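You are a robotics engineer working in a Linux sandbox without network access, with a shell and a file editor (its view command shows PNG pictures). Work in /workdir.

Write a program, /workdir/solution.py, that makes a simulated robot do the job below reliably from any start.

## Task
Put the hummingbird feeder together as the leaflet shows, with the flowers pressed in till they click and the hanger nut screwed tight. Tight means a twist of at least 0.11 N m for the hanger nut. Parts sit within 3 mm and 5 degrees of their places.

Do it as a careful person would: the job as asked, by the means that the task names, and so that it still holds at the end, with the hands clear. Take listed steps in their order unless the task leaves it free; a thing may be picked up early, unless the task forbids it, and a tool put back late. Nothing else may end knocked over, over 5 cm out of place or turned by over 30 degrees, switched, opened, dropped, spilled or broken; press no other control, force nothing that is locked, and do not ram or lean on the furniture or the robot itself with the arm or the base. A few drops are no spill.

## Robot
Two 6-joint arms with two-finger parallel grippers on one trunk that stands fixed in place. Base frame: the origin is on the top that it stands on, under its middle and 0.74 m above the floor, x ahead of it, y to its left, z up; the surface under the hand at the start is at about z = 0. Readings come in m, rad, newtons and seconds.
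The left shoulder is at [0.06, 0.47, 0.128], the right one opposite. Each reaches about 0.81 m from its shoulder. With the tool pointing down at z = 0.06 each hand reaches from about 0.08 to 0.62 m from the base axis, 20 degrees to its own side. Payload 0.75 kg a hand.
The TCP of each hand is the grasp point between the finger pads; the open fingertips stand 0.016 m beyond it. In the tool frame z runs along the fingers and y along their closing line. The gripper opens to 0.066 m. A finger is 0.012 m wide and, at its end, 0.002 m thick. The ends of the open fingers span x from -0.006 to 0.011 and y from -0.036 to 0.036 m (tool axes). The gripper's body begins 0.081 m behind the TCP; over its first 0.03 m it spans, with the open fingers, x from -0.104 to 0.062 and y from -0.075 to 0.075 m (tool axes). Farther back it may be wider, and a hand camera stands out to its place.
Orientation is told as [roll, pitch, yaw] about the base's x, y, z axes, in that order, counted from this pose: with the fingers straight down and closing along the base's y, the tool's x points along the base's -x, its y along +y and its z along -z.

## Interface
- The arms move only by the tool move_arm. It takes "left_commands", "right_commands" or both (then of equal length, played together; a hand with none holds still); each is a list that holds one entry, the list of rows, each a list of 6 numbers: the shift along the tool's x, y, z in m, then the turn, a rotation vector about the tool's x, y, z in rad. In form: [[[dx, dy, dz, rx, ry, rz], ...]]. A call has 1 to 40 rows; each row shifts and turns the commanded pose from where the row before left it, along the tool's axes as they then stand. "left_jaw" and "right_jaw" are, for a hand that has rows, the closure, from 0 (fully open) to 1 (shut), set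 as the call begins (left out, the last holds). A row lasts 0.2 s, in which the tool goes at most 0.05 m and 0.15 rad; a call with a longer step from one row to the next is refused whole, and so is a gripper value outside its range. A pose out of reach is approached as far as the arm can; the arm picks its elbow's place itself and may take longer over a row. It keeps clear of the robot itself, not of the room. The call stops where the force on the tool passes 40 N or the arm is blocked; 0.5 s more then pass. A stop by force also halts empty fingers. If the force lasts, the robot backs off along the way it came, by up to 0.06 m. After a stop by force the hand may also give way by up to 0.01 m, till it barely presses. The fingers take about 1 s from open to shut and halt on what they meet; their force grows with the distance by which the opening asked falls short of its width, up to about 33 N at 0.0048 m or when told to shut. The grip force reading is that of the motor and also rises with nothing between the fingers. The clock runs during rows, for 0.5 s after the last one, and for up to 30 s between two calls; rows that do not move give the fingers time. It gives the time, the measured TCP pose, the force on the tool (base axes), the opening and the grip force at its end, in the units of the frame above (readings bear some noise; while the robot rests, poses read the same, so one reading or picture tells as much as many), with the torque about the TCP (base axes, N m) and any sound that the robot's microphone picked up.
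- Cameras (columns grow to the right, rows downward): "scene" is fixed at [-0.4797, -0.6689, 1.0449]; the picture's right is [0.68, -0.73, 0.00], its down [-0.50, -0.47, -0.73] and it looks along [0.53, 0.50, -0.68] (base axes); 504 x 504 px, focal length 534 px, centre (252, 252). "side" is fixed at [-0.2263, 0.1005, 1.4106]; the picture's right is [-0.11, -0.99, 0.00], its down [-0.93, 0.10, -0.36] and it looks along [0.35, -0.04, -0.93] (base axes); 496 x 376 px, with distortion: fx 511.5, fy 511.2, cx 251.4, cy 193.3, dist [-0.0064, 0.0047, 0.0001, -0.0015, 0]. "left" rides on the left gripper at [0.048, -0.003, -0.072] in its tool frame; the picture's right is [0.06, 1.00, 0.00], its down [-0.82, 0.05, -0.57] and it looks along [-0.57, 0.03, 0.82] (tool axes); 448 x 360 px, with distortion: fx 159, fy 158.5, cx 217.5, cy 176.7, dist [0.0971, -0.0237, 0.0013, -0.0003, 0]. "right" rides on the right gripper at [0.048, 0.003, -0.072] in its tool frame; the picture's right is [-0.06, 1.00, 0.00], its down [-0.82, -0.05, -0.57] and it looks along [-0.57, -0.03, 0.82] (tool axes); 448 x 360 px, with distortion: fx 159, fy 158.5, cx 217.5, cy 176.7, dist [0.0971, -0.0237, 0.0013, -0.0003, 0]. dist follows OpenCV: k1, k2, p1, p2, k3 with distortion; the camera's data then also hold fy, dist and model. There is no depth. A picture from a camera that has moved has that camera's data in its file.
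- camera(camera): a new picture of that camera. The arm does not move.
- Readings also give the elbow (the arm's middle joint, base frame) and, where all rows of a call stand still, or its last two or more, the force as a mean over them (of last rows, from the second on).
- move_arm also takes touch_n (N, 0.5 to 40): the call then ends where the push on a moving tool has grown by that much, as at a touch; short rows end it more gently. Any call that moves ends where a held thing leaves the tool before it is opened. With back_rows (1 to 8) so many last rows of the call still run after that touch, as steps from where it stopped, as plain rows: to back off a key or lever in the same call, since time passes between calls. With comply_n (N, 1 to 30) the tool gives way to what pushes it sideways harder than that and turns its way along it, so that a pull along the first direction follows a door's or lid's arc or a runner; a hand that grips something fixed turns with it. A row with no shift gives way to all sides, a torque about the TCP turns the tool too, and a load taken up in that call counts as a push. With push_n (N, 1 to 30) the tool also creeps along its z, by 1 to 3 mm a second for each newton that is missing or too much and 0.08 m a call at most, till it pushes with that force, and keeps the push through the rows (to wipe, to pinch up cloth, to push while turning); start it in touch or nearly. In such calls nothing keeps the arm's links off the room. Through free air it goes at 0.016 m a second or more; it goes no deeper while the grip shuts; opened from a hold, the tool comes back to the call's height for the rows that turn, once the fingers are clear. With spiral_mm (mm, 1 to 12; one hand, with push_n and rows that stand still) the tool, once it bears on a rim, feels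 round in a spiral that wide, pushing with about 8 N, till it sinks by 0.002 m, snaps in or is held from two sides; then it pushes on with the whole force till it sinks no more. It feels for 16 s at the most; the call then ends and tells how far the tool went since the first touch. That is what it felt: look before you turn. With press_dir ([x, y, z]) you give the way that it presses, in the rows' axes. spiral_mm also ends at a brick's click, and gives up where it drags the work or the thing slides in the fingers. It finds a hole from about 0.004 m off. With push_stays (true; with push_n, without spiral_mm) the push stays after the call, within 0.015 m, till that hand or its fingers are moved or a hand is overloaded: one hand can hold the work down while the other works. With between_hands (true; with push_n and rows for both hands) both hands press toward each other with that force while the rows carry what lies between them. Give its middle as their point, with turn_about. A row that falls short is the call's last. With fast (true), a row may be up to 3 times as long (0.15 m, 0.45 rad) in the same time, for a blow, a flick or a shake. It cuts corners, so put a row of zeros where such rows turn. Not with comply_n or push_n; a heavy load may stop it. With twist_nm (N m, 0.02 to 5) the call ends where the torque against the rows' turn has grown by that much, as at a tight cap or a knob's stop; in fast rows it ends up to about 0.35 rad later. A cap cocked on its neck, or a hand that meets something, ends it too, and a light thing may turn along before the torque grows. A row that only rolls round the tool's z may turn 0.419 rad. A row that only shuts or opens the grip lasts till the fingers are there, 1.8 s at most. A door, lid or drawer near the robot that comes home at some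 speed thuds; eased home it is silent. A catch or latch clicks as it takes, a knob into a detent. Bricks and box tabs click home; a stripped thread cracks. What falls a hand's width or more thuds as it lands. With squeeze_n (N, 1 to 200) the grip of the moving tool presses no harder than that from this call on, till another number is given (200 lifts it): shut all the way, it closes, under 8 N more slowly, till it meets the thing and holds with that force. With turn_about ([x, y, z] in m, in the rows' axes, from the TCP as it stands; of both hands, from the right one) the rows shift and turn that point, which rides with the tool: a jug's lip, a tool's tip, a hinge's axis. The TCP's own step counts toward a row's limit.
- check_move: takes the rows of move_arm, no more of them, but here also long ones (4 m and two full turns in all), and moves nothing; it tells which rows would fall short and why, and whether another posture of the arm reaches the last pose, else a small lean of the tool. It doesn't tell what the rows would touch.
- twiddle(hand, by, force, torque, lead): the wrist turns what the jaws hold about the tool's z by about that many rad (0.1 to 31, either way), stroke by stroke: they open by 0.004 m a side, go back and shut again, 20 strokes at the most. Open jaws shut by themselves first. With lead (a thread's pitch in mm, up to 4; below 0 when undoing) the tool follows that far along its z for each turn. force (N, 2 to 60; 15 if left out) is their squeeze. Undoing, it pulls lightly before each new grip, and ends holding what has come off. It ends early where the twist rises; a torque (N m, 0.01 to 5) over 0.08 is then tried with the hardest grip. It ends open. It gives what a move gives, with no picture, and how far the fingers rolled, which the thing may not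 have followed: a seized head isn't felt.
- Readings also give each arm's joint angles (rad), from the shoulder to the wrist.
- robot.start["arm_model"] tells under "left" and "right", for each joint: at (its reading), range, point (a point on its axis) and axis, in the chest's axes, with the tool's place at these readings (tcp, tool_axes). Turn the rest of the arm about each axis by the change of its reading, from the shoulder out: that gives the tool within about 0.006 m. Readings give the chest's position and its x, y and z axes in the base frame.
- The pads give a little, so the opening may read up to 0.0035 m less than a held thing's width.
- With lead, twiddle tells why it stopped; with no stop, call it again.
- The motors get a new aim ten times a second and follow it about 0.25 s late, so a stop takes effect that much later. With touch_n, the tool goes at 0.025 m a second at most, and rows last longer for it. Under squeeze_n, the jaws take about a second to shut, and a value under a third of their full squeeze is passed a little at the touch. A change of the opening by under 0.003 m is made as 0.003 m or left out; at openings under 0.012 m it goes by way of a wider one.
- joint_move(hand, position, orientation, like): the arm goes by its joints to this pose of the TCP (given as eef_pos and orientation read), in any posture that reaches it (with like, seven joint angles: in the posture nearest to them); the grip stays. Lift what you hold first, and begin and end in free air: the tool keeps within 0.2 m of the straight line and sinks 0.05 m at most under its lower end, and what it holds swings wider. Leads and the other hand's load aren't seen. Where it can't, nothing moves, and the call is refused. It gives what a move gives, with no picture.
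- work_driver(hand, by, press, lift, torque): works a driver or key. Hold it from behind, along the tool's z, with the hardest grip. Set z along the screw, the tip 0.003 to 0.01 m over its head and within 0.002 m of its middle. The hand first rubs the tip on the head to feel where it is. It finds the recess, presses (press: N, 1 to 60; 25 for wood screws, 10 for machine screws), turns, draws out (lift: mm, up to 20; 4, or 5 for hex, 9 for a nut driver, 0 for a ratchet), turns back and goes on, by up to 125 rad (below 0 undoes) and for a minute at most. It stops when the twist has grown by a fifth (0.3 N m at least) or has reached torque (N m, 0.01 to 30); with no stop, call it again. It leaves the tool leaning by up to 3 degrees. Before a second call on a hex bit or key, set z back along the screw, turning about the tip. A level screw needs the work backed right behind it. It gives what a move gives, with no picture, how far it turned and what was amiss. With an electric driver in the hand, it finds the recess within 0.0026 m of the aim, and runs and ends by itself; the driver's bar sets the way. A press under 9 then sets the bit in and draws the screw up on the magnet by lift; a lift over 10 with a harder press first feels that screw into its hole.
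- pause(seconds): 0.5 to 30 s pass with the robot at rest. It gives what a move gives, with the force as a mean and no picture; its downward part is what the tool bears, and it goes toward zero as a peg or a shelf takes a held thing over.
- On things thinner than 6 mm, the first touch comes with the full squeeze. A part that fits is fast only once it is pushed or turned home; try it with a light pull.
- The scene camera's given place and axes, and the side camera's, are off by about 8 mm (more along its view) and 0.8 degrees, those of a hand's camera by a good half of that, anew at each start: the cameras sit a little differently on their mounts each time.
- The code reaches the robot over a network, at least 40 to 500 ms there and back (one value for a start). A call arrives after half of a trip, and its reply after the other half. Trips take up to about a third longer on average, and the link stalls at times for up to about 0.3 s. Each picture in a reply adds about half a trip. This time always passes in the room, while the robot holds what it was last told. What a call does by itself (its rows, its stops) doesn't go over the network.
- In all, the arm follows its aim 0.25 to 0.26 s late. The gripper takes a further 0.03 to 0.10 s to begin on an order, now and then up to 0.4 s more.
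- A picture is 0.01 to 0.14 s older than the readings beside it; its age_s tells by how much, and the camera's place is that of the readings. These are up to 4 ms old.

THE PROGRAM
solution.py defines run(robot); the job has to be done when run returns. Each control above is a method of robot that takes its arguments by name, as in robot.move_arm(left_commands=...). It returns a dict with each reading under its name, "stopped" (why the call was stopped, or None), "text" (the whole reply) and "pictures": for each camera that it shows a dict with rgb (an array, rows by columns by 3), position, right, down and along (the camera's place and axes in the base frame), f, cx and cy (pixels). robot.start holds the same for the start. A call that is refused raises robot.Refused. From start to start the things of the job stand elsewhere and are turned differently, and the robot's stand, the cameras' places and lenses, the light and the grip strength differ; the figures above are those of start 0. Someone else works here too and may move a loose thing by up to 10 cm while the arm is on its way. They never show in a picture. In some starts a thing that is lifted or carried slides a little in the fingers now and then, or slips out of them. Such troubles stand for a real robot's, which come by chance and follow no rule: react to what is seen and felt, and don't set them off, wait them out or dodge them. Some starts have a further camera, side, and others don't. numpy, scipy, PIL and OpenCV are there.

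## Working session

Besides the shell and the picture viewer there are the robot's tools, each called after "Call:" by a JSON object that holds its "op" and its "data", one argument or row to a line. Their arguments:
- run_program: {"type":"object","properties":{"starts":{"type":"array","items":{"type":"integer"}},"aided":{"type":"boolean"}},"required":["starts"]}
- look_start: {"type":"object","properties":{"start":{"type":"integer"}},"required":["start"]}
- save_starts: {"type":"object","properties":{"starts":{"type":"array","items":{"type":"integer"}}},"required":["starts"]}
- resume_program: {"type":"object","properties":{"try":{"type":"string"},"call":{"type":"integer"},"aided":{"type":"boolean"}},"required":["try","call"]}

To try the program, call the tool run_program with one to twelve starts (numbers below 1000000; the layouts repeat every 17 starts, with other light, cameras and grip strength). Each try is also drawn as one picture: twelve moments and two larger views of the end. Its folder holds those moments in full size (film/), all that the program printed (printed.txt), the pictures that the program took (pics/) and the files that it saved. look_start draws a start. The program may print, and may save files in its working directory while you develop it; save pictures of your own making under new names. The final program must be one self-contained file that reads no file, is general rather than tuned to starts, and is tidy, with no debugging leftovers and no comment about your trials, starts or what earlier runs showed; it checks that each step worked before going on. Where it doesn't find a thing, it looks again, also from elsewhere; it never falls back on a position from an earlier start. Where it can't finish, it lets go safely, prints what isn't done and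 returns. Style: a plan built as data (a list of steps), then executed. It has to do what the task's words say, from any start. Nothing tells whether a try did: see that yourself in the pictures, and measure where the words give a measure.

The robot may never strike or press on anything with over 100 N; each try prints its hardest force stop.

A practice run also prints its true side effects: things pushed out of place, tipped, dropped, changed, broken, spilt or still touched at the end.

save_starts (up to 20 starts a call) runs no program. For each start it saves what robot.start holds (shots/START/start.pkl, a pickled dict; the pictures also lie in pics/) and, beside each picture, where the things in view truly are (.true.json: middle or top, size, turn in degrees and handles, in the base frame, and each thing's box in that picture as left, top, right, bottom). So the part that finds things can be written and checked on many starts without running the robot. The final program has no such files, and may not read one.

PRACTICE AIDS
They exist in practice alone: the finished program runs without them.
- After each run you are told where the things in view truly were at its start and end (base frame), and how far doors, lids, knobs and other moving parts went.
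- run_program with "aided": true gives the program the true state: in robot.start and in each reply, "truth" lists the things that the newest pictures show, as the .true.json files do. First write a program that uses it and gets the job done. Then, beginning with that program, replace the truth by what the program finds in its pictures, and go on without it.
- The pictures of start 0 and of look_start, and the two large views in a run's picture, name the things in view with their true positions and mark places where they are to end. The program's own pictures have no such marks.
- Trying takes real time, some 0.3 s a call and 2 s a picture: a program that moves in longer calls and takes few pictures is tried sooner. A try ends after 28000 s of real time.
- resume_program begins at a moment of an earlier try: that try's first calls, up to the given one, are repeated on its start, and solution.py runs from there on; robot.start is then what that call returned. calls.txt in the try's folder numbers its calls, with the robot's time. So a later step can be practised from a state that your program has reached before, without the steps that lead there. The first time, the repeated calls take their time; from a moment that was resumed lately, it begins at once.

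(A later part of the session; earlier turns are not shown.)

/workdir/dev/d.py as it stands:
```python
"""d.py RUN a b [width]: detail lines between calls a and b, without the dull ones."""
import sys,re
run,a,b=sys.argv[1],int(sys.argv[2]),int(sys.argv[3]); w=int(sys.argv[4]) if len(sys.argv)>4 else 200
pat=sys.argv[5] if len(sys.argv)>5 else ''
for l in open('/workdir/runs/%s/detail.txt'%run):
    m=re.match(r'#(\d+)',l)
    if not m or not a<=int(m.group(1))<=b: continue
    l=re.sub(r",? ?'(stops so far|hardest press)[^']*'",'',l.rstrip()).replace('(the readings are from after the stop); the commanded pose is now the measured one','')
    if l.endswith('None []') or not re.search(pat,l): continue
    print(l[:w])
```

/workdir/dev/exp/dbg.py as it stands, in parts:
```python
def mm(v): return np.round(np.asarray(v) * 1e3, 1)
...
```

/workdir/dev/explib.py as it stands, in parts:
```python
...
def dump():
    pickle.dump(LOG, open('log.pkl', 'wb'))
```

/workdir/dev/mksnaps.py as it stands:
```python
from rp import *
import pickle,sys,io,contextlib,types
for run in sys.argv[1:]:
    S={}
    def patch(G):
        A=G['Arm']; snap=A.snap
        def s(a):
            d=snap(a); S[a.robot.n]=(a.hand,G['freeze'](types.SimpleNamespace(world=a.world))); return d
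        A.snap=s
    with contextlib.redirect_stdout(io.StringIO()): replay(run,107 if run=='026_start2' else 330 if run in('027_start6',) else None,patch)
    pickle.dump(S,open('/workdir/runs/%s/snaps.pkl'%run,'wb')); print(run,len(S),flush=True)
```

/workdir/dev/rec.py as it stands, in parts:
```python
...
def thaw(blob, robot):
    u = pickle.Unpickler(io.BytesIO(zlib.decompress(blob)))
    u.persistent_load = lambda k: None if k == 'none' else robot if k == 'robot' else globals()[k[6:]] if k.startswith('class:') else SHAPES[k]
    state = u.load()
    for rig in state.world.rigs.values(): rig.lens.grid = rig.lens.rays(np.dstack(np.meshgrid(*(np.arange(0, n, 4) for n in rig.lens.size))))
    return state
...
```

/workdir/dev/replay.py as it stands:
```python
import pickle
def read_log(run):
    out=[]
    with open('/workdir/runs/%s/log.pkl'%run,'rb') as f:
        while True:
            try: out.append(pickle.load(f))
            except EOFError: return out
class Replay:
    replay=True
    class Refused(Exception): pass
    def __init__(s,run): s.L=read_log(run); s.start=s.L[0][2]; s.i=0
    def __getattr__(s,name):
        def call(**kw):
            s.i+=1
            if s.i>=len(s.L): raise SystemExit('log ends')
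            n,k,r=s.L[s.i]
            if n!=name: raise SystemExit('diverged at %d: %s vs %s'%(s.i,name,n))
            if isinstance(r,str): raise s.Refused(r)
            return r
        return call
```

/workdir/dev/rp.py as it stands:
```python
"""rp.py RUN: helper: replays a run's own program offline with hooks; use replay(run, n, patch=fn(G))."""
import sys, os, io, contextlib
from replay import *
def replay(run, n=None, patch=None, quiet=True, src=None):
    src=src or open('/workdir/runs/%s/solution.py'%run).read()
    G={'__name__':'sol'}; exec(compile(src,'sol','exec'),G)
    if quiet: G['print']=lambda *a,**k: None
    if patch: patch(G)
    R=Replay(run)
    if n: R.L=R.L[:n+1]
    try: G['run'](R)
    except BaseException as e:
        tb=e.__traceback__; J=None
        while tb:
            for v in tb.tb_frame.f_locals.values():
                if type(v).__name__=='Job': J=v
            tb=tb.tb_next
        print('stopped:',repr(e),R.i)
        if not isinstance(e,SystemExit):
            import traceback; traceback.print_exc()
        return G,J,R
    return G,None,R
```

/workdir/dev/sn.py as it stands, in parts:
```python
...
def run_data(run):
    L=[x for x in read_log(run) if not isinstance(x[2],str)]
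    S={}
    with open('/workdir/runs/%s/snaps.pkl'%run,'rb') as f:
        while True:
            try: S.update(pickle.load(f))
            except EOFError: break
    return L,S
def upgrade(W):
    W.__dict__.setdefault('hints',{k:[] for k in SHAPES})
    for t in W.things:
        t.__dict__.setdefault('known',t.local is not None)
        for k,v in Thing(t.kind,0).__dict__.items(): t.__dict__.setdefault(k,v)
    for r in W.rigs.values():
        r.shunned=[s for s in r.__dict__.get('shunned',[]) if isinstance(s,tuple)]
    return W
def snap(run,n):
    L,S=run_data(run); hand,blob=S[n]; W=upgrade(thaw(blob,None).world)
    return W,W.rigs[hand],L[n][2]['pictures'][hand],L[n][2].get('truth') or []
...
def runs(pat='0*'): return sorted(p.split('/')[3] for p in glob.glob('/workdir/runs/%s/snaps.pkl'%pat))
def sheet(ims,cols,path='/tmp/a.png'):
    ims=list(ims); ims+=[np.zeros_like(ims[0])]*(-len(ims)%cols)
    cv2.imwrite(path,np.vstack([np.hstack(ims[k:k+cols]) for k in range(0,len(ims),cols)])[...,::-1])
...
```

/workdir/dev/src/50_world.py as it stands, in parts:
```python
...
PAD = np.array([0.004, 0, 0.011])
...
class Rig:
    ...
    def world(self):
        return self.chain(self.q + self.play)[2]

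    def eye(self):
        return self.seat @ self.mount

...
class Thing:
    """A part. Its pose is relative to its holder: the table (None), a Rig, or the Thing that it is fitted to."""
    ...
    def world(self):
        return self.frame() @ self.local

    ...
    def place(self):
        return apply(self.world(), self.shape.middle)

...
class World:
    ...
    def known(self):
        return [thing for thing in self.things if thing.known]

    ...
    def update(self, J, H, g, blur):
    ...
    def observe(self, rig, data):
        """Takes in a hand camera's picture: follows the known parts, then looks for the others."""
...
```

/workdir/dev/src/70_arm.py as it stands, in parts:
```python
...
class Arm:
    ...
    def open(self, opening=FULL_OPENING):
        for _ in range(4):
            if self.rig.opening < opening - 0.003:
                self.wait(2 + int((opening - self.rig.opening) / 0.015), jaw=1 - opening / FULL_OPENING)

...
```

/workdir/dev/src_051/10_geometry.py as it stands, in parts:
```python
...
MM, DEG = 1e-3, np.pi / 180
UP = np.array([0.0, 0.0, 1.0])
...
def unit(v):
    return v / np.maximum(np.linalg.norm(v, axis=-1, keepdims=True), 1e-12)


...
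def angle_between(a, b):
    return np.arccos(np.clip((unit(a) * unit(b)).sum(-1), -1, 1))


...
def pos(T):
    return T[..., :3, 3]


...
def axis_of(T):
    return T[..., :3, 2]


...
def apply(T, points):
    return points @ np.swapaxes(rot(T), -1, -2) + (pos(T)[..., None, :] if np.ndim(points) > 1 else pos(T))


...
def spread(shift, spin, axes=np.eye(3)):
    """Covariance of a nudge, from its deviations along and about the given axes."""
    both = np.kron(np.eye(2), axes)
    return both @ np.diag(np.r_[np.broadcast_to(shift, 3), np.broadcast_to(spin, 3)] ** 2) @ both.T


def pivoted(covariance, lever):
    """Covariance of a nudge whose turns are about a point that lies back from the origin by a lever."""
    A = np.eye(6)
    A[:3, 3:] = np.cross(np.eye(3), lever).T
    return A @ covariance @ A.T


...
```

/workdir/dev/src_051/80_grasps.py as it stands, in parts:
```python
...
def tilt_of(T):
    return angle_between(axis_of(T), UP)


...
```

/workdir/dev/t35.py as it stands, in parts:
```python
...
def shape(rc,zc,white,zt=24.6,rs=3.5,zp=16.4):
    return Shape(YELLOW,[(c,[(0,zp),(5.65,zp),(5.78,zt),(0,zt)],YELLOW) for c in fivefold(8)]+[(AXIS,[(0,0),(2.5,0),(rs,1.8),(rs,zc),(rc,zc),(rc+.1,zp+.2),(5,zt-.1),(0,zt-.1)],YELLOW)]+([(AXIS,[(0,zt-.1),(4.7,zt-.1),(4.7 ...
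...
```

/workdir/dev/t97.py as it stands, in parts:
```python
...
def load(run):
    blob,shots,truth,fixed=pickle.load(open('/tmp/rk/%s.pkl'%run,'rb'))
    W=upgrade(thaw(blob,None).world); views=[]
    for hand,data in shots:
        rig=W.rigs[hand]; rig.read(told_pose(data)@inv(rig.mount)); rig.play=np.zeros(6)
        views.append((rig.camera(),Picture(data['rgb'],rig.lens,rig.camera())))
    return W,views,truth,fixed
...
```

```bash
cd /workdir/dev; python3 - <<'EOF'
from sn import *
ims=[cv2.imread('/workdir/runs/054_start197/v%04d_right.jpg'%n)[...,::-1] for n in (300,305,309,329)]
print(ims[0].shape)
h,w=ims[0].shape[:2]
sheet([cv2.resize(im[int(h*.2):int(h*.75),int(w*.3):int(w*.72)],None,fx=1.6,fy=1.6) for im in ims],2)
EOF
cat src/45_match.py; cat t95.py
```

```text
(720, 896, 3)
class Match:
    """A shape fitted to a picture's edges, from a guess of its pose in the camera's frame and that guess's covariance.

    `x` is the nudge of the guess that fits best; `H` and `g` are the picture's evidence on it in information form.
    `support` is the share of the outline that was found, `view` the share that could be seen at all.
    """

    def __init__(self, picture, shape, guess, prior, others=()):
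        self.picture, self.shape, self.guess, self.prior, self.others = picture, shape, guess, prior, others
        self.x, self.H, self.g = np.zeros(6), np.zeros((6, 6)), np.zeros(6)
        self.support = self.spin_support = self.view = self.count = self.swelling = 0
        self.pixel = np.linalg.norm(apply(guess, shape.middle)) / picture.lens.focal[0]

    @property
    def pose(self):
        return nudged(self.guess, self.x)

    def lay_out(self):
        """Picks the edge points that the camera should see; false if they are too few."""
        T, lens = self.pose, self.picture.lens
        X, side, kind, hue, spun = self.shape.edges(pos(inv(T)), lens.focal[0])
        telling = kind <= HOLE
        if telling.sum() < 6:
            return False
        C = apply(T, X)
        keep = self.picture.free(lens.project(C))
        depth = np.linalg.norm(C, axis=1)
        beside = unit(C + side @ rot(T).T * (1.5 * depth / lens.focal[0])[:, None])
        for other, at in self.others:
            near = keep & (np.linalg.norm(np.cross(beside, apply(at, other.middle)), axis=1) < other.size)
            if near.any():
                hit = other.cast(pos(inv(at)), beside[near] @ rot(at))
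                keep[near] = hit > depth[near] - 3 * MM - 3 * self.pixel
                alike = np.isfinite(hit) & ((other.colour == self.shape.colour) | (self.shape.colour == CLEAR))
                kind[near] = np.where(alike & (kind[near] == OUTLINE), STEP, kind[near])
        self.view = keep[telling].mean()
        self.points, self.side, self.kind, self.hue, self.spun = (v[keep] for v in (X, side, kind, hue, spun))
        self.count = (self.kind <= HOLE).sum()
        return self.count >= 8

    def linearise(self):
        T, lens = self.pose, self.picture.lens
        C, side = apply(T, self.points), self.side @ rot(T).T
        slopes = lens.slopes(C)
        normal = unit((slopes @ np.cross(side, C)[..., None])[:, ::-1, 0] * [1, -1])
        pull = (normal[:, None] @ slopes)[:, 0]
        sign = np.sign((pull * side).sum(1))[:, None]
        self.uv, self.normal = lens.project(C), normal * sign
        self.J = np.c_[pull, np.cross(C - pos(T), pull)] * sign

    def slide(self):
        """Finds the shape's colour by sliding its outline about; gives what is left of the covariance."""
        centre = apply(self.pose, self.shape.middle)
        slope = self.picture.lens.slopes(centre)
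        J = np.c_[slope, np.cross(centre - pos(self.pose), slope)]
        S = J @ self.prior @ J.T + np.eye(2)
        reach = min(3.2 * np.sqrt(np.linalg.eigvalsh(S)[1]), 70)
        pick = np.nonzero((self.kind == OUTLINE) & (self.hue == self.shape.colour) & (self.hue != MIRROR))[0]
        if reach < 5 or len(pick) < 8:
            return self.prior
        pick = pick[::len(pick) // 70 + 1]
        step = max(reach / 24, 1)
        shifts = np.dstack(np.meshgrid(*[np.arange(-reach, reach, step)] * 2)).reshape(-1, 2)
        unlikely = (shifts @ np.linalg.inv(S) * shifts).sum(1)
        shifts, unlikely = shifts[unlikely < 11], unlikely[unlikely < 11]
        colour = cv2.GaussianBlur(self.picture.maps[self.shape.colour], (0, 0), 0.5 * step + 0.3)
        at, across = self.uv[pick] + shifts[:, None], self.normal[pick] * (1 + 0.5 * step)
        score = ((sample(colour, at - across) - sample(colour, at + across)) * self.picture.free(at)).mean(1)
        gain = self.prior @ J.T @ np.linalg.inv(S)
        self.x = gain @ shifts[np.argmax(score - 0.008 * unlikely)]
        return self.prior - gain @ J @ self.prior

    def measure(self, reach):
        self.linearise()
        self.offset, self.clear = self.picture.find_edges(self.uv, self.normal, self.kind, self.hue, reach)
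        astray = np.abs(self.offset - np.clip(self.swelling, 0, 0.6) * (self.kind == OUTLINE))
        found = (self.clear > 0.25) & (astray < np.clip(0.7 * MM / self.pixel, 0.9, 1.5))
        self.support = found[self.kind <= HOLE].mean()
        self.spin_support = found[self.spun].sum() / max(self.spun.sum(), 8)

    def solve(self, reach):
        """One robust step; two further unknowns take up the blur's swelling of outlines and holes."""
        A = np.c_[self.J, self.kind == OUTLINE, self.kind == HOLE]
        target, rest = self.offset + self.J @ self.x, self.offset
        trust = self.clear * np.where(self.kind <= HOLE, 1, 0.5) * min(1, 60 / len(A)) / 0.4 ** 2
        for scale in (reach, 0.4 * reach, 0.25 * reach):
            weight = trust / (1 + (rest / scale) ** 2)
            H, g = A.T @ (A * weight[:, None]) + np.diag([0] * 6 + [16, 8]), A.T @ (weight * target)
            share = H[:6, 6:] @ np.linalg.inv(H[6:, 6:])
            self.H, self.g = H[:6, :6] - share @ H[6:, :6], g[:6] - share @ g[6:]
            self.x = self.prior @ np.linalg.solve(self.H @ self.prior + np.eye(6), self.g)
            swellings = np.linalg.solve(H[6:, 6:], g[6:] - H[6:, :6] @ self.x)
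            self.swelling, rest = swellings[0], target - A @ np.r_[self.x, swellings]

    def fit(self):
        if not self.lay_out():
            return self
        self.linearise()
        left = self.slide()
        reach = int(np.clip(2.5 * np.sqrt((self.J @ left * self.J).sum(1).mean()) + 1, 2, 9))
        for k, now in enumerate([r for r in (9, 6, 4, 3) if r <= reach + 1] + [2, 2]):
            if k % 2 == 0 and self.x.any() and not self.lay_out():
                self.support = 0
                return self
            self.measure(now)
            self.solve(now)
        self.measure(2)
        return self

    def spin(self):
        """The turn about its own axis at which a fivefold shape's features lie best."""
        def score(angle):
            turned = Match(self.picture, self.shape, self.pose @ pose(R=turn(2, angle)), self.prior, self.others)
            if not turned.lay_out():
                return 0
            turned.measure(4)
            return (turned.clear * np.exp(-(turned.offset / 2.5) ** 2))[turned.spun].sum() / max(turned.spun.sum(), 8)

        return max(np.arange(-FIFTH / 2, FIFTH / 2, FIFTH / (16 if self.shape.radius > 0.03 else 6)), key=score)

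    def renumber(self, like):
        """Turns the guess of a fivefold shape by as many fifths as bring it nearest to another pose."""
        fifths = np.round(azimuth((inv(self.guess) @ like)[:3, 0]) / FIFTH)
        self.guess = self.guess @ pose(R=turn(2, fifths * FIFTH))

    def filled(self):
        """How well the fitted shape and its colour cover each other, from 0 to 1; a thin loop counts extra."""
        T, lens, shape, looped = self.pose, self.picture.lens, self.shape, len(self.shape.loose) > 0
        centre = apply(T, shape.middle / (1 + looped))
        reach = min(shape.size * (1 + 0.3 * looped), 1.3 * shape.radius if shape.five else 1)
        steps = np.linspace(-1, 1, 22 + 16 * looped) * reach
        rays = unit(centre + np.dstack(np.meshgrid(steps, steps)).reshape(-1, 2) @ facing(centre)[:, :2].T)
        rays = rays[self.picture.free(lens.project(rays))]
        if not len(rays):
            return 0
        colour = sample(self.picture.maps[shape.colour], lens.project(rays))
        body = np.isfinite(shape.cast(pos(inv(T)), rays @ rot(T)))
        loop, fit = np.zeros(len(rays), bool), 1.0
        if looped:
            beside = np.ones(lens.size[::-1], np.uint8)
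            blank(beside, lens, apply(T, shape.hull[shape.hull[:, 2] <= shape.middle[2]]))
            beside = sample(beside, lens.project(rays)) > 0
            off = np.linalg.norm(np.cross(rays, apply(T, UP * shape.loose[:, 1].mean())), axis=1)
            loop = off < shape.loose[:, 0].max() + self.pixel
            lacking, stray = (0.07 - colour[beside & loop]).sum(), colour[beside & ~loop].sum()
            fit -= 0.2 * ramp(lacking, 0, 4) + 0.2 * ramp(stray, 2, 12)
        colour = colour > 0.25
        return fit * min(1.0, 1.25 * (colour & body).sum() / max(body.sum() + 1.5 * (colour & ~body & ~loop).sum(), 1))

    def judged(self):
        return self.support * self.filled() if self.view > 0.45 else 0

    def blur(self):
        """Covariance of what the shape's model leaves open, however sharp the picture."""
        centre = apply(self.pose, self.shape.middle)
        across = 0.1 * MM + 0.1 * self.pixel
        along = across + 0.003 * np.linalg.norm(centre)
        return spread([across, across, along], 2 * across / self.shape.radius, facing(centre))


import glob,re,collections,sys,numpy as np
rows=[]
for f in sorted(glob.glob('/workdir/runs/0[45]*/detail.txt')):
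    run=f.split('/')[3]
    if int(run[:3])<int(sys.argv[1]): continue
    cur=None
    for l in open(f):
        m=re.match(r'#(\d+) APPROACH flower@\w+ p\[.*?\] tilt ([\d.]+).*TRUE .* tilt (\d+) (\w+) pitch (-?\d+)',l)
        if 'APPROACH' in l: cur=None
        if m: cur=dict(run=run,n=int(m[1]),lie=float(m[2]),pitch=int(m[5]),looks=[],pecks=0,fail=0,first=None); rows.append(cur)
        if not cur: continue
        m=re.search(r'look .* flower@\w+ p\[(.*?)\] tilt ([\d.]+).*TRUE .* tilt (\d+)',l)
        if m: cur['looks'].append((float(m[2]),int(m[3])))
        if 'PECK' in l:
            cur['pecks']+=1
            if cur['first'] is None: cur['first']=cur['looks'][-1]
        if 'go in' in l: cur['fail']=1
R=[r for r in rows if r['first']]
for name,sel in(('upright',lambda r:r['lie']<20),('lying',lambda r:40<r['lie']<130),('upside down',lambda r:r['lie']>130)):
    for lo,hi in((-70,-20),(-20,5),(5,20),(20,35),(35,70)):
        S=[r for r in R if sel(r) and lo<=r['pitch']<hi]
        if S: t=np.array([r['first'][1] for r in S]); print(name,(lo,hi),len(S),'true tilt mean %.1f'%t.mean(),'max',np.sort(t)[-4:],'pecks %.2f'%np.mean([r['pecks'] for r in S]),'fails',sum(r['fail'] for r in S))
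for r in R:
    if r['pecks']>5: print(r['run'],r['n'],'lie',r['lie'],'pitch',r['pitch'],'pecks',r['pecks'],r['fail'],r['looks'][1:7])
```

View /tmp/a.png

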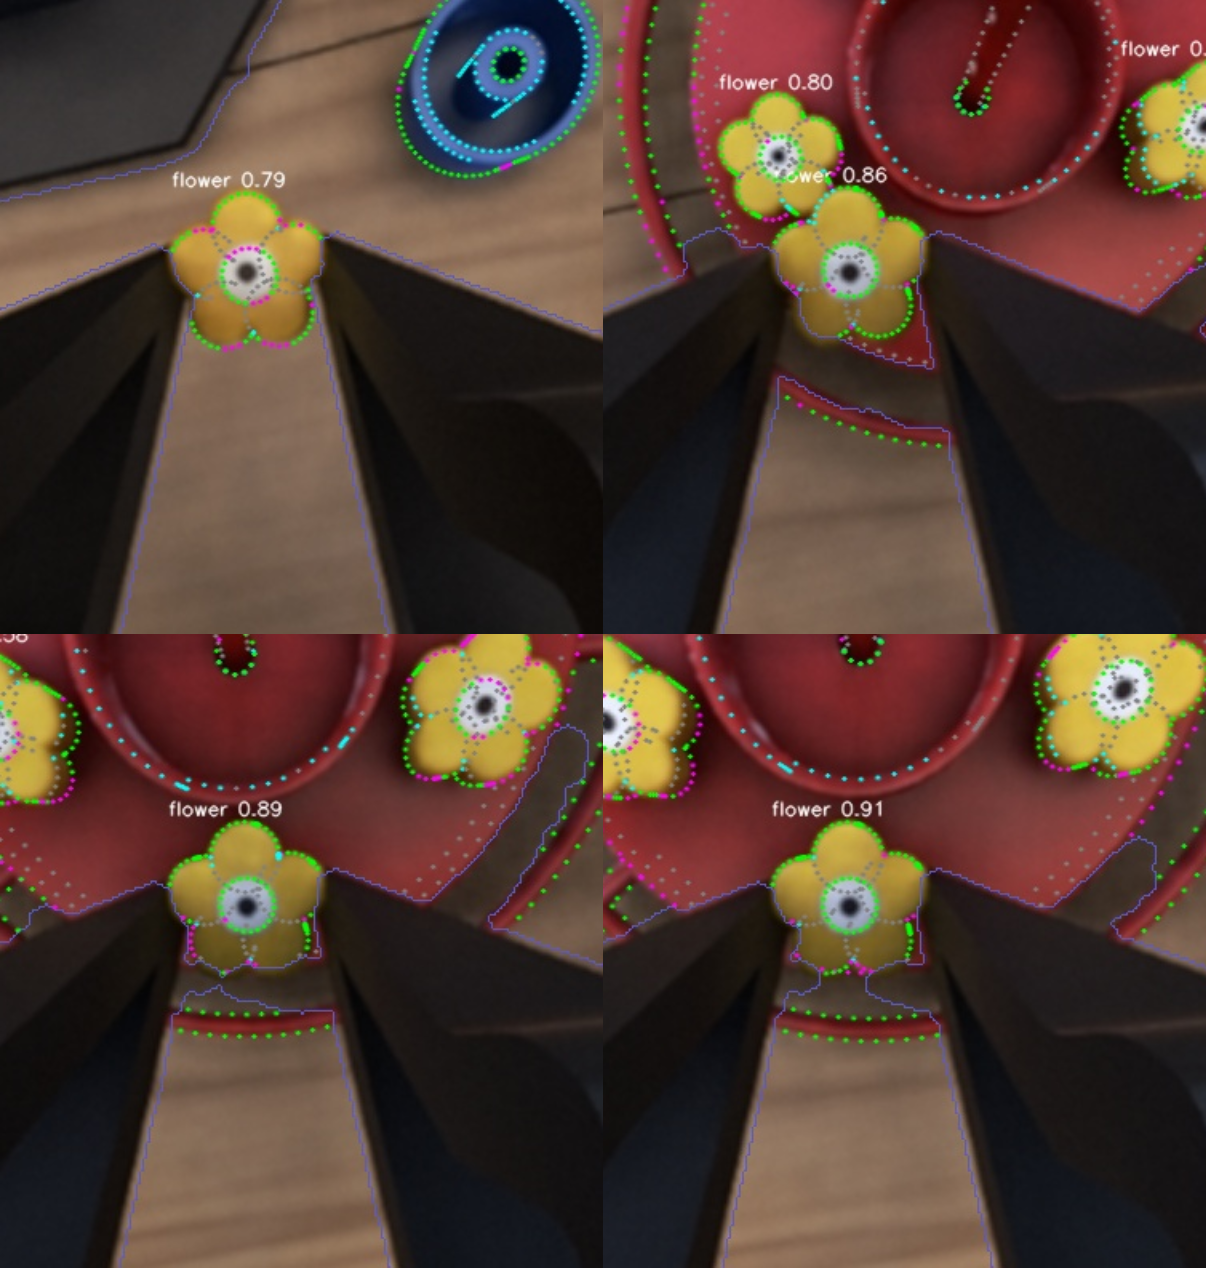

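```bash
cd /workdir/dev; sed -i "s#0\[45\]\*/detail#0[4-9]*/detail#" t95.py; cat >> t95.py <<'EOF'
print('--- first-peck true tilt histogram',np.bincount([r['first'][1] for r in R]))
for r in R:
    if r['first'][1]>=6: print(r['run'],r['n'],'lie',r['lie'],'pitch',r['pitch'],'pecks',r['pecks'],r['fail'],r['looks'][:7])
EOF
python3 t95.py 42
```

```text
upright (5, 20) 105 true tilt mean 1.4 max [3 3 4 5] pecks 1.42 fails 2
upright (20, 35) 183 true tilt mean 1.5 max [ 4  4  6 11] pecks 1.67 fails 4
upright (35, 70) 164 true tilt mean 1.8 max [4 5 8 9] pecks 1.73 fails 5
lying (-70, -20) 6 true tilt mean 3.8 max [ 2  3  6 10] pecks 3.67 fails 1
lying (-20, 5) 28 true tilt mean 4.0 max [ 7  8  9 10] pecks 1.29 fails 0
lying (5, 20) 1 true tilt mean 5.0 max [5] pecks 1.00 fails 0
lying (20, 35) 2 true tilt mean 3.0 max [1 5] pecks 2.00 fails 0
lying (35, 70) 1 true tilt mean 9.0 max [9] pecks 12.00 fails 1
045_start107 144 lie 0.3 pitch 24 pecks 12 1 [(0.6, 2), (0.5, 2), (0.3, 2), (0.8, 2), (0.5, 3), (0.3, 3)]
047_start113 180 lie 0.4 pitch 30 pecks 10 0 [(0.7, 1), (0.4, 2), (0.6, 3), (1.3, 3), (0.7, 5)]
047_start117 147 lie 0.3 pitch 36 pecks 10 0 [(0.5, 1), (1.3, 1), (0.3, 0), (0.3, 1), (0.7, 1)]
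047_start122 255 lie 0.6 pitch 42 pecks 12 1 [(0.6, 3), (0.6, 3), (0.4, 3), (0.3, 2), (0.4, 2), (0.1, 2)]
047_start122 371 lie 0.3 pitch 42 pecks 12 1 [(0.5, 2), (0.5, 2), (0.5, 2), (0.3, 2), (0.3, 2), (0.3, 2)]
047_start122 481 lie 0.2 pitch 42 pecks 12 1 [(0.2, 2), (0.4, 2), (0.2, 2), (0.3, 1), (0.2, 1), (0.6, 2)]
047_start122 591 lie 0.5 pitch 42 pecks 12 1 [(1.1, 2), (0.4, 2), (0.4, 1), (0.5, 1), (0.5, 1), (0.4, 1)]
047_start122 702 lie 0.6 pitch 42 pecks 12 1 [(0.6, 2), (0.5, 1), (0.3, 2), (1.4, 2), (0.3, 2), (0.7, 3)]
047_start122 813 lie 0.2 pitch 30 pecks 12 1 [(1.1, 2), (0.1, 2), (0.4, 1), (0.1, 1), (0.2, 1), (0.3, 1)]
047_start122 912 lie 0.2 pitch 18 pecks 12 1 [(1.2, 2), (0.7, 1), (0.2, 1), (0.6, 1), (0.6, 1), (0.5, 2)]
049_start141 146 lie 0.5 pitch 24 pecks 12 1 [(1.0, 4), (0.5, 3), (1.0, 3), (0.9, 4), (0.5, 4), (0.8, 4)]
050_start146 149 lie 0.5 pitch 36 pecks 6 0 [(0.6, 4), (0.3, 3), (0.4, 3)]
050_start147 329 lie 89.8 pitch -36 pecks 12 1 [(0.8, 1), (0.3, 1), (0.9, 1), (1.0, 2), (0.6, 2), (0.5, 1)]
050_start147 446 lie 0.2 pitch 42 pecks 9 0 [(1.4, 3), (0.8, 2), (0.1, 1), (0.7, 1)]
050_start150 253 lie 0.4 pitch 30 pecks 6 0 [(0.1, 2), (0.6, 2), (0.2, 2)]
050_start153 150 lie 0.6 pitch 24 pecks 9 0 [(1.1, 3), (0.8, 4), (0.4, 4), (0.5, 5)]
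050_start153 365 lie 0.3 pitch 36 pecks 7 0 [(0.7, 1), (0.9, 1), (0.5, 1), (0.7, 1)]
053_start177 289 lie 91.3 pitch 43 pecks 12 1 [(8.2, 1), (1.2, 9), (0.6, 10), (0.3, 10), (0.6, 11), (0.3, 10)]
053_start182 261 lie 0.4 pitch 30 pecks 12 1 [(0.6, 2), (0.2, 3), (0.3, 5), (0.6, 8), (1.0, 10), (0.4, 11)]
053_start182 391 lie 60.2 pitch -24 pecks 6 0 [(0.8, 10), (1.3, 10), (0.8, 13)]
054_start182 146 lie 0.7 pitch 18 pecks 12 1 [(0.9, 6), (0.7, 5), (0.7, 5), (0.4, 4), (0.3, 4), (0.5, 4)]
054_start195 140 lie 0.1 pitch 36 pecks 8 0 [(0.4, 1), (0.7, 1), (0.4, 1), (0.5, 1)]
054_start197 294 lie 0.3 pitch 30 pecks 7 0 [(11.6, 1), (1.7, 11), (0.4, 10), (0.6, 10)]
054_start200 185 lie 0.2 pitch 42 pecks 10 0 [(8.4, 0), (0.2, 9), (0.2, 9), (2.3, 9), (9.5, 9)]
--- first-peck true tilt histogram [ 31 221 152  53  14   5   5   1   2   3   2   1]
042_start92 252 lie 91.3 pitch -43 pecks 1 0 [(91.2, 90), (3.2, 10), (1.7, 6)]
042_start96 248 lie 59.2 pitch -5 pecks 2 0 [(59.3, 58), (2.7, 5), (3.9, 7)]
045_start110 181 lie 0.7 pitch 42 pecks 1 0 [(1.4, 8), (0.4, 7), (1.3, 8)]
045_start110 242 lie 59.2 pitch -17 pecks 1 0 [(58.4, 59), (0.5, 9), (0.2, 8)]
047_start120 175 lie 61.6 pitch -8 pecks 2 0 [(61.2, 59), (0.9, 11), (1.8, 10), (1.1, 9)]
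049_start134 216 lie 60.2 pitch -6 pecks 1 0 [(59.9, 59), (2.1, 8), (2.0, 6)]
049_start142 111 lie 0.3 pitch 24 pecks 1 0 [(0.7, 5), (0.6, 6), (0.7, 6)]
053_start177 289 lie 91.3 pitch 43 pecks 12 1 [(91.6, 90), (8.2, 1), (1.2, 9), (0.6, 10), (0.3, 10), (0.6, 11), (0.3, 10)]
053_start182 391 lie 60.2 pitch -24 pecks 6 0 [(59.4, 60), (0.8, 10), (1.3, 10), (0.8, 13)]
053_start189 116 lie 59.2 pitch -5 pecks 4 0 [(59.2, 60), (2.4, 8), (1.5, 6), (1.6, 5)]
054_start197 294 lie 0.3 pitch 30 pecks 7 0 [(1.7, 1), (11.6, 1), (1.7, 11), (0.4, 10), (0.6, 10)]
054_start199 225 lie 62.0 pitch -14 pecks 1 0 [(62.0, 59), (7.6, 11), (0.6, 10), (0.3, 9), (1.6, 9)]
054_start199 290 lie 60.9 pitch -7 pecks 1 0 [(60.3, 59), (1.6, 8), (1.1, 6)]
054_start200 185 lie 0.2 pitch 42 pecks 10 0 [(0.8, 1), (8.4, 0), (0.2, 9), (0.2, 9), (2.3, 9), (9.5, 9)]
```

```bash
cd /workdir/dev; (timeout 280 python3 mksnaps.py 054_start197 & timeout 280 python3 mksnaps.py 054_start200; wait); cat > t101.py <<'EOF'
from sn import *
import sys
for run,n in (('054_start197',305),('054_start200',None),('053_start177',None)):
    L,S=run_data(run)
    for k in sorted(S):
        W,rig,data,truth=snap(run,k); t=next((t for t in W.known() if t.holder is rig and t.kind=='flower'),None)
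        if t is None: continue
        a=axis_of(t.local).copy(); p0=apply(t.local,UP*.022); W.observe(rig,data)
        tr=min((o for o in truth if 'flower' in o['name']),key=lambda o:np.linalg.norm(t.place()-o['centre']))
        j=angle_between(a,axis_of(t.local))/DEG
        if j>2.5: print(run,k,'jump %.1f'%j,'head',mm(apply(t.local,UP*.022)-p0),'est %.1f true %d'%(tilt_of(t.world())/DEG,tr['tilt']),'facing %.2f'%(a@unit(pos(rig.eye())-PAD)),t.match and round(t.match.support,2))
EOF
python3 t101.py
```

```text
054_start197 105
054_start200 104
054_start197 305 jump 11.5 head [ 0.4 -0.5  2.7] est 11.6 true 1 facing 1.00 0.88
054_start200 196 jump 8.5 head [-1.   0.1  3.8] est 8.4 true 0 facing 0.97 0.83
054_start200 262 jump 9.3 head [ 1.3  0.2 -4. ] est 9.5 true 9 facing 0.99 0.89
053_start177 303 jump 8.0 head [-1.7  0.2  3.8] est 8.2 true 1 facing 0.21 0.8
053_start177 470 jump 2.6 head [-0.1  0.1  0.8] est 59.4 true 59 facing 0.91 0.62
```

```bash
cd /workdir/dev; ls /workdir/runs/0[45]*/snaps.pkl | cut -d/ -f4 | tr '\n' ' '; (timeout 560 python3 mksnaps.py 054_start199 053_start189 049_start134 054_start182 & timeout 560 python3 mksnaps.py 047_start120 045_start110 049_start142 054_start195; wait)
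```

```text
042_start100 042_start101 042_start89 042_start91 042_start92 042_start93 042_start94 042_start95 042_start96 042_start97 042_start98 042_start99 045_start101 045_start102 045_start103 045_start104 045_start105 045_start106 045_start107 045_start108 045_start109 045_start110 045_start111 045_start96 047_start117 047_start122 053_start177 053_start182 054_start197 054_start200 047_start120 98
054_start199 119
045_start110 107
053_start189 102
049_start142 100
049_start134 104
054_start182 112
054_start195 153
```

```bash
cd /workdir/dev; cat > t102.py <<'EOF'
"""Held flowers: sequences of looks, replayed under variants of the filter."""
from sn import *
import sys,copy
if not os.path.exists('/tmp/holds.pkl'):
    H=[]
    for run in runs('0[45]*'):
        L,S=run_data(run); cur=None
        for k in sorted(S):
            W,rig,data,truth=snap(run,k); t=next((t for t in W.known() if t.holder is rig and t.kind=='flower'),None)
            if t is None or rig.opening<0.015: cur=None; continue
            if cur is None: cur=dict(run=run,blob=S[k][1],hand=rig.hand,looks=[]); H.append(cur)
            tr=[o for o in truth if 'flower' in o['name']]
            if tr and len(cur['looks'])<4: cur['looks'].append((k,rig.q.copy(),data,min(tr,key=lambda o:np.linalg.norm(t.place()-o['centre']))['tilt']))
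    pickle.dump(H,open('/tmp/holds.pkl','wb'))
H=pickle.load(open('/tmp/holds.pkl','rb'))
def play(h):
    W=upgrade(thaw(h['blob'],None).world); rig=W.rigs[h['hand']]; t=next(t for t in W.known() if t.holder is rig); out=[]
    W.discover=lambda *a:None; W.recheck=lambda *a:None
    for o in W.things:
        if o is not t and o.holder is None and o.kind!='basin': o.known=False
    for k,q,data,tilt in h['looks']:
        rig.q=q; W.observe(rig,data); out.append((k,round(tilt_of(t.world())/DEG,1),tilt,t.match and round(t.match.support,2)))
    return out
if __name__=='__main__':
    old=Thing.slack
    def variant(z,ry,rx):
        def slack(s):
            if isinstance(s.holder,Rig) and s.kind=='flower': return pivoted(spread([2*MM,MM,z*MM],[rx,ry,.03]),pos(s.local)-PAD)
            return old(s)
        Thing.slack=slack
    res={}
    for v in eval(sys.argv[1]):
        variant(*v); R=[play(h) for h in H]; res[v]=R
        e=np.array([abs(r[-1][1]-r[-1][2]) for r in R if r]); s=np.array([x[3] or 0 for r in R for x in r])
        print(v,len(e),'err mean %.2f'%e.mean(),'>5:',(e>5).sum(),'>8:',(e>8).sum(),'sup %.3f'%s.mean(),'lost',(s==0).sum(),flush=True)
    pickle.dump(res,open('/tmp/res_%s.pkl'%sys.argv[2],'wb'))
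EOF
timeout 200 python3 -c "import t102; print(len(t102.H))"; (timeout 370 python3 t102.py "[(2,.08,.03),(4,.08,.03)]" a & timeout 370 python3 t102.py "[(3,.03,.02),(3,.015,.01)]" b; wait)
```

```text
210
(2, 0.08, 0.03) 210 err mean 1.59 >5: 10 >8: 5 sup 0.880 lost 2
(3, 0.03, 0.02) 210 err mean 1.35 >5: 7 >8: 2 sup 0.872 lost 6
(3, 0.015, 0.01) 210 err mean 1.34 >5: 6 >8: 2 sup 0.871 lost 5
(4, 0.08, 0.03) 210 err mean 1.48 >5: 9 >8: 4 sup 0.878 lost 1
```

```bash
cd /workdir/dev; cat > t103.py <<'EOF'
from t102 import *
res={}
for k in sys.argv[1:]: res.update(pickle.load(open('/tmp/res_%s.pkl'%k,'rb')))
for i,h in enumerate(H):
    rs=[res[v][i] for v in res]
    if any(abs(x[1]-x[2])>5 or x[3] is None for r in rs for x in r):
        print(h['run'],rs[0][0][0],'true',[x[2] for x in rs[0]],' | '.join(' '.join('%.0f/%s'%(x[1],int((x[3] or 0)*100)) for x in r) for r in rs))
EOF
python3 t103.py a b
```

```text
042_start92 258 true [90, 10, 6] 91/56 4/91 2/87 | 91/59 3/90 2/91 | 91/62 4/91 2/89 | 91/56 4/90 2/91
042_start96 201 true [7, 5, 5] 2/98 0/89 0/75 | 2/95 0/88 1/79 | 1/97 1/87 1/76 | 1/97 1/85 1/76
042_start96 254 true [58, 5, 7] 59/70 4/57 3/93 | 59/71 2/64 4/91 | 59/69 1/0 3/0 | 59/61 2/0 3/0
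045_start110 187 true [8, 7, 8] 2/81 1/87 2/82 | 1/84 1/85 1/79 | 1/78 0/87 1/78 | 1/77 0/85 1/80
045_start110 248 true [59, 9, 8] 58/91 0/81 0/83 | 58/91 0/83 0/83 | 59/88 1/82 0/85 | 59/89 1/84 0/86
045_start96 118 true [1, 1, 1] 0/85 6/94 6/91 | 0/86 0/80 1/87 | 1/88 1/85 1/86 | 0/86 1/82 1/87
047_start120 184 true [59, 11, 10, 9] 61/81 0/83 2/83 1/85 | 61/81 1/83 2/83 1/86 | 61/73 0/82 1/80 0/85 | 61/67 0/79 1/81 1/84
049_start134 223 true [59, 8, 6] 60/93 2/89 2/89 | 60/90 2/88 2/86 | 60/91 2/87 2/89 | 60/91 1/92 1/87
049_start142 117 true [5, 6, 6] 1/85 0/93 1/84 | 1/77 0/94 1/85 | 1/78 1/92 1/83 | 0/77 1/92 1/86
053_start177 299 true [90, 1, 9, 10] 92/65 8/76 1/77 1/75 | 92/60 8/78 1/81 1/75 | 92/63 2/76 6/77 7/75 | 92/66 1/66 6/67 7/63
053_start182 397 true [60, 10, 10, 13] 59/96 1/92 1/87 1/86 | 59/96 1/92 0/85 2/89 | 60/94 0/83 1/84 2/81 | 60/94 1/81 1/83 3/86
053_start189 122 true [60, 8, 6, 5] 59/61 2/79 2/80 1/81 | 59/60 3/79 2/78 2/79 | 59/60 2/81 1/80 1/81 | 59/56 2/79 1/79 1/79
054_start182 152 true [5, 6, 5, 5] 1/78 1/94 1/85 1/93 | 1/81 1/93 1/84 1/92 | 1/80 1/94 0/87 0/95 | 1/81 1/94 0/87 0/95
054_start195 468 true [87, 5, 5] 83/0 5/61 5/78 | 88/67 4/87 4/80 | 83/0 4/78 4/80 | 83/0 3/80 3/80
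054_start195 685 true [59, 8, 8, 7] 58/96 1/92 2/92 1/96 | 58/97 1/92 1/91 1/95 | 58/90 1/91 1/91 2/92 | 59/91 2/91 2/90 2/92
054_start195 788 true [58, 4, 4, 3] 58/0 3/99 2/98 2/98 | 58/0 3/99 2/98 2/98 | 58/0 3/98 2/98 2/98 | 58/0 3/97 2/98 2/98
054_start197 300 true [1, 1, 11, 10] 2/97 12/88 2/89 1/94 | 2/97 12/84 2/90 1/94 | 1/97 1/82 11/90 9/86 | 1/97 1/84 11/88 9/91
054_start199 231 true [59, 11, 10, 9] 62/67 8/79 1/78 0/80 | 62/65 8/78 1/79 0/78 | 62/67 0/66 7/72 7/77 | 62/65 3/75 5/73 4/76
054_start199 275 true [58, 81] 61/61 84/62 | 60/64 84/62 | 60/61 84/0 | 61/56 84/57
054_start199 296 true [59, 8, 6] 60/53 2/73 1/76 | 60/52 2/72 1/78 | 61/0 2/73 1/78 | 61/0 2/73 1/79
054_start200 192 true [1, 0, 9, 9] 1/74 8/83 0/86 0/74 | 1/77 2/72 8/87 9/85 | 2/79 2/71 9/89 9/85 | 1/72 1/70 8/88 9/84
```

```bash
cd /workdir/dev; python3 d.py 054_start200 185 280 200; python3 d.py 053_start177 289 330 200
```

```text
#185 look right w47.6 mo0.96 fl0.87 fl0.90 MISS
#185 APPROACH flower@table p[ 115.9 -357.8    0. ] tilt 0.2 az -51 spin 2.0 sup 0.90/0.85 TRUE [118, -357, 13] foot 0.0 tilt 0 right pitch 42 final True q [1.09 0.09 2.27 0.   1.5  0.02]
#192 look right w25.2 mo0.93 fl0.87 fl0.74 MISS  flower@right p[-11.    0.2  28.1] tilt 0.8 az -94 spin 33.1 sup 0.74/0.61 TRUE [118, -356, 57] foot 0.045 tilt 1
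#196 look right w24.8 ba0.87 co0.91 tu0.85 fl0.93 fl0.95 fl0.83 MISS nu flower@right p[-9.4  0.2 33.9] tilt 8.4 az 145 spin -32.3 sup 0.83/0.88 TRUE [316, -1, 67] foot 0.054 tilt 0
#200 look right w24.5 ba0.82 co0.88 tu0.61 fl0.92 fl0.92 fl0.87 MISS nu flower@right p[-9.9  0.1 33.8] tilt 0.2 az 16 spin -32.1 sup 0.87/0.87 TRUE [295, -22, 64] foot 0.05 tilt 9
#206   PECK flower aim [ 0.  0. 12.] got [-0.4 -1.8  7.2] False F [-1.5, -2.1, 5.2]
#211   PECK flower aim [0.  0.5 9.5] got [0.1 1.3 6.4] False F [-2.1, -7.2, 6.4]
#217   PECK flower aim [0.5 0.  9.5] got [1.3 0.9 6.6] False F [-1.2, -1.5, 5.4]
#220 look right w24.5 ba0.88 co0.86 tu0.66 fl0.94 fl0.91 fl0.72 MISS nu flower@right p[-9.9 -0.  33.6] tilt 0.2 az -117 spin -31.9 sup 0.72/0.90 TRUE [297, -21, 52] foot 0.037 tilt 9
#226   PECK flower aim [-1.   0.   9.5] got [-1.1  0.2  6.8] False F [-3.5, -7.9, 5.3]
#234   PECK flower aim [ 1.5 -1.   9.5] got [ 2.2 -0.4  6.6] False F [-1.2, -5.6, 4.9]
#239   PECK flower aim [-1.5 -0.5  9.5] got [-1.8 -1.3  7.5] False F [-1.5, 2.1, 5.6]
#242 look right w24.5 ba0.85 co0.84 tu0.58 fl0.95 fl0.87 fl0.80 MISS nu flower@right p[-9.8 -0.8 32.6] tilt 2.3 az -99 spin -31.0 sup 0.80/0.83 TRUE [294, -22, 51] foot 0.037 tilt 9
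#249   PECK flower aim [ 1.  -1.5  9.5] got [ 1.4 -1.   7.3] False F [-3.0, -6.4, 6.1]
#255   PECK flower aim [ 0.5 -2.   9.5] got [-0.1 -1.9  7.7] False F [-3.1, -5.7, 5.1]
#259   PECK flower aim [-2.   1.5  9.5] got [-2.9  1.1  7.3] False F [-2.1, -2.3, 7.6]
#262 look right w24.5 ba0.84 co0.86 fl0.94 fl0.82 fl0.89 MISS nu flower@right p[-11.3  -0.6  26.3] tilt 9.5 az -30 spin -30.2 sup 0.89/0.77 TRUE [292, -19, 51] foot 0.036 tilt 9
#269   PECK flower aim [ 0.   0.  12.4] got [-0.8 -1.2  4.5] True F [-2.0, -9.3, 0.5]
#274   t=424.5 move_arm None ['heard: snap']
#274   press 7 True [297.2 -23.2  19.9] F [-2.9, 2.2, 14.5]
#275   press 0 True [298.3 -22.1  19.7] F [1.6, 5.8, 0.9]
#279 look right w37.4 ba0.76 co0.88 tu0.59 fl0.97 fl0.89 fl0.95 nu0.65 MISS
#279 LEFT flower@cover p[15.2 45.5  0.9] tilt 0.1 az -52 spin -3.0 sup 0.95/1.00 TRUE [299, -21, 33] foot 0.02 tilt 0
#279 STEP press in flower 3 of 5 True t 430.3 real 140 cpu 6
#289 look left w47.5 fl0.84 MISS st,fl,fl
#289 APPROACH flower@table p[166.8 125.4  12.2] tilt 91.3 az 118 spin -6.3 sup 0.84/1.00 TRUE [158, 142, 13] foot 0.0 tilt 90 left pitch 43 final True q [-1.58 -0.21  2.72  1.72  0.32  1.13]
#299 look left w25.6 ba0.81 fl0.65 MISS st,fl,fl flower@left p[17.8  0.9 29. ] tilt 91.6 az 118 spin -20.4 sup 0.65/0.84 TRUE [156, 139, 60] foot 0.047 tilt 90
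#303 look left w25.6 ba0.55 co0.61 sh0.65 tu0.65 fl0.61 fl0.80 MISS st,fl flower@left p[18.   1.2 30.4] tilt 8.2 az -21 spin -24.8 sup 0.80/0.85 TRUE [336, 81, 66] foot 0.053 tilt 1
#307 look left w25.6 ba0.58 sh0.61 fl0.79 MISS st,fl,fl flower@left p[17.9  1.6 30.8] tilt 1.2 az -32 spin -25.0 sup 0.79/0.87 TRUE [326, 52, 59] foot 0.044 tilt 9
#312   PECK flower aim [ 0.  0. 12.] got [-0.   0.4 10.2] False F [-0.1, 1.4, 4.9]
#318   PECK flower aim [ 0.  -1.  10.2] got [ 0.5 -1.  10.7] False F [-1.7, 3.7, 6.4]
#323   PECK flower aim [-1.5  0.  10.7] got [-2.1  0.3 10.3] False F [-3.0, 4.2, 5.8]
#326 look left w25.6 sh0.58 fl0.76 MISS st,fl,fl flower@left p[17.8  1.7 30.8] tilt 0.6 az -90 spin -25.3 sup 0.76/0.87 TRUE [324, 51, 51] foot 0.036 tilt 10
```

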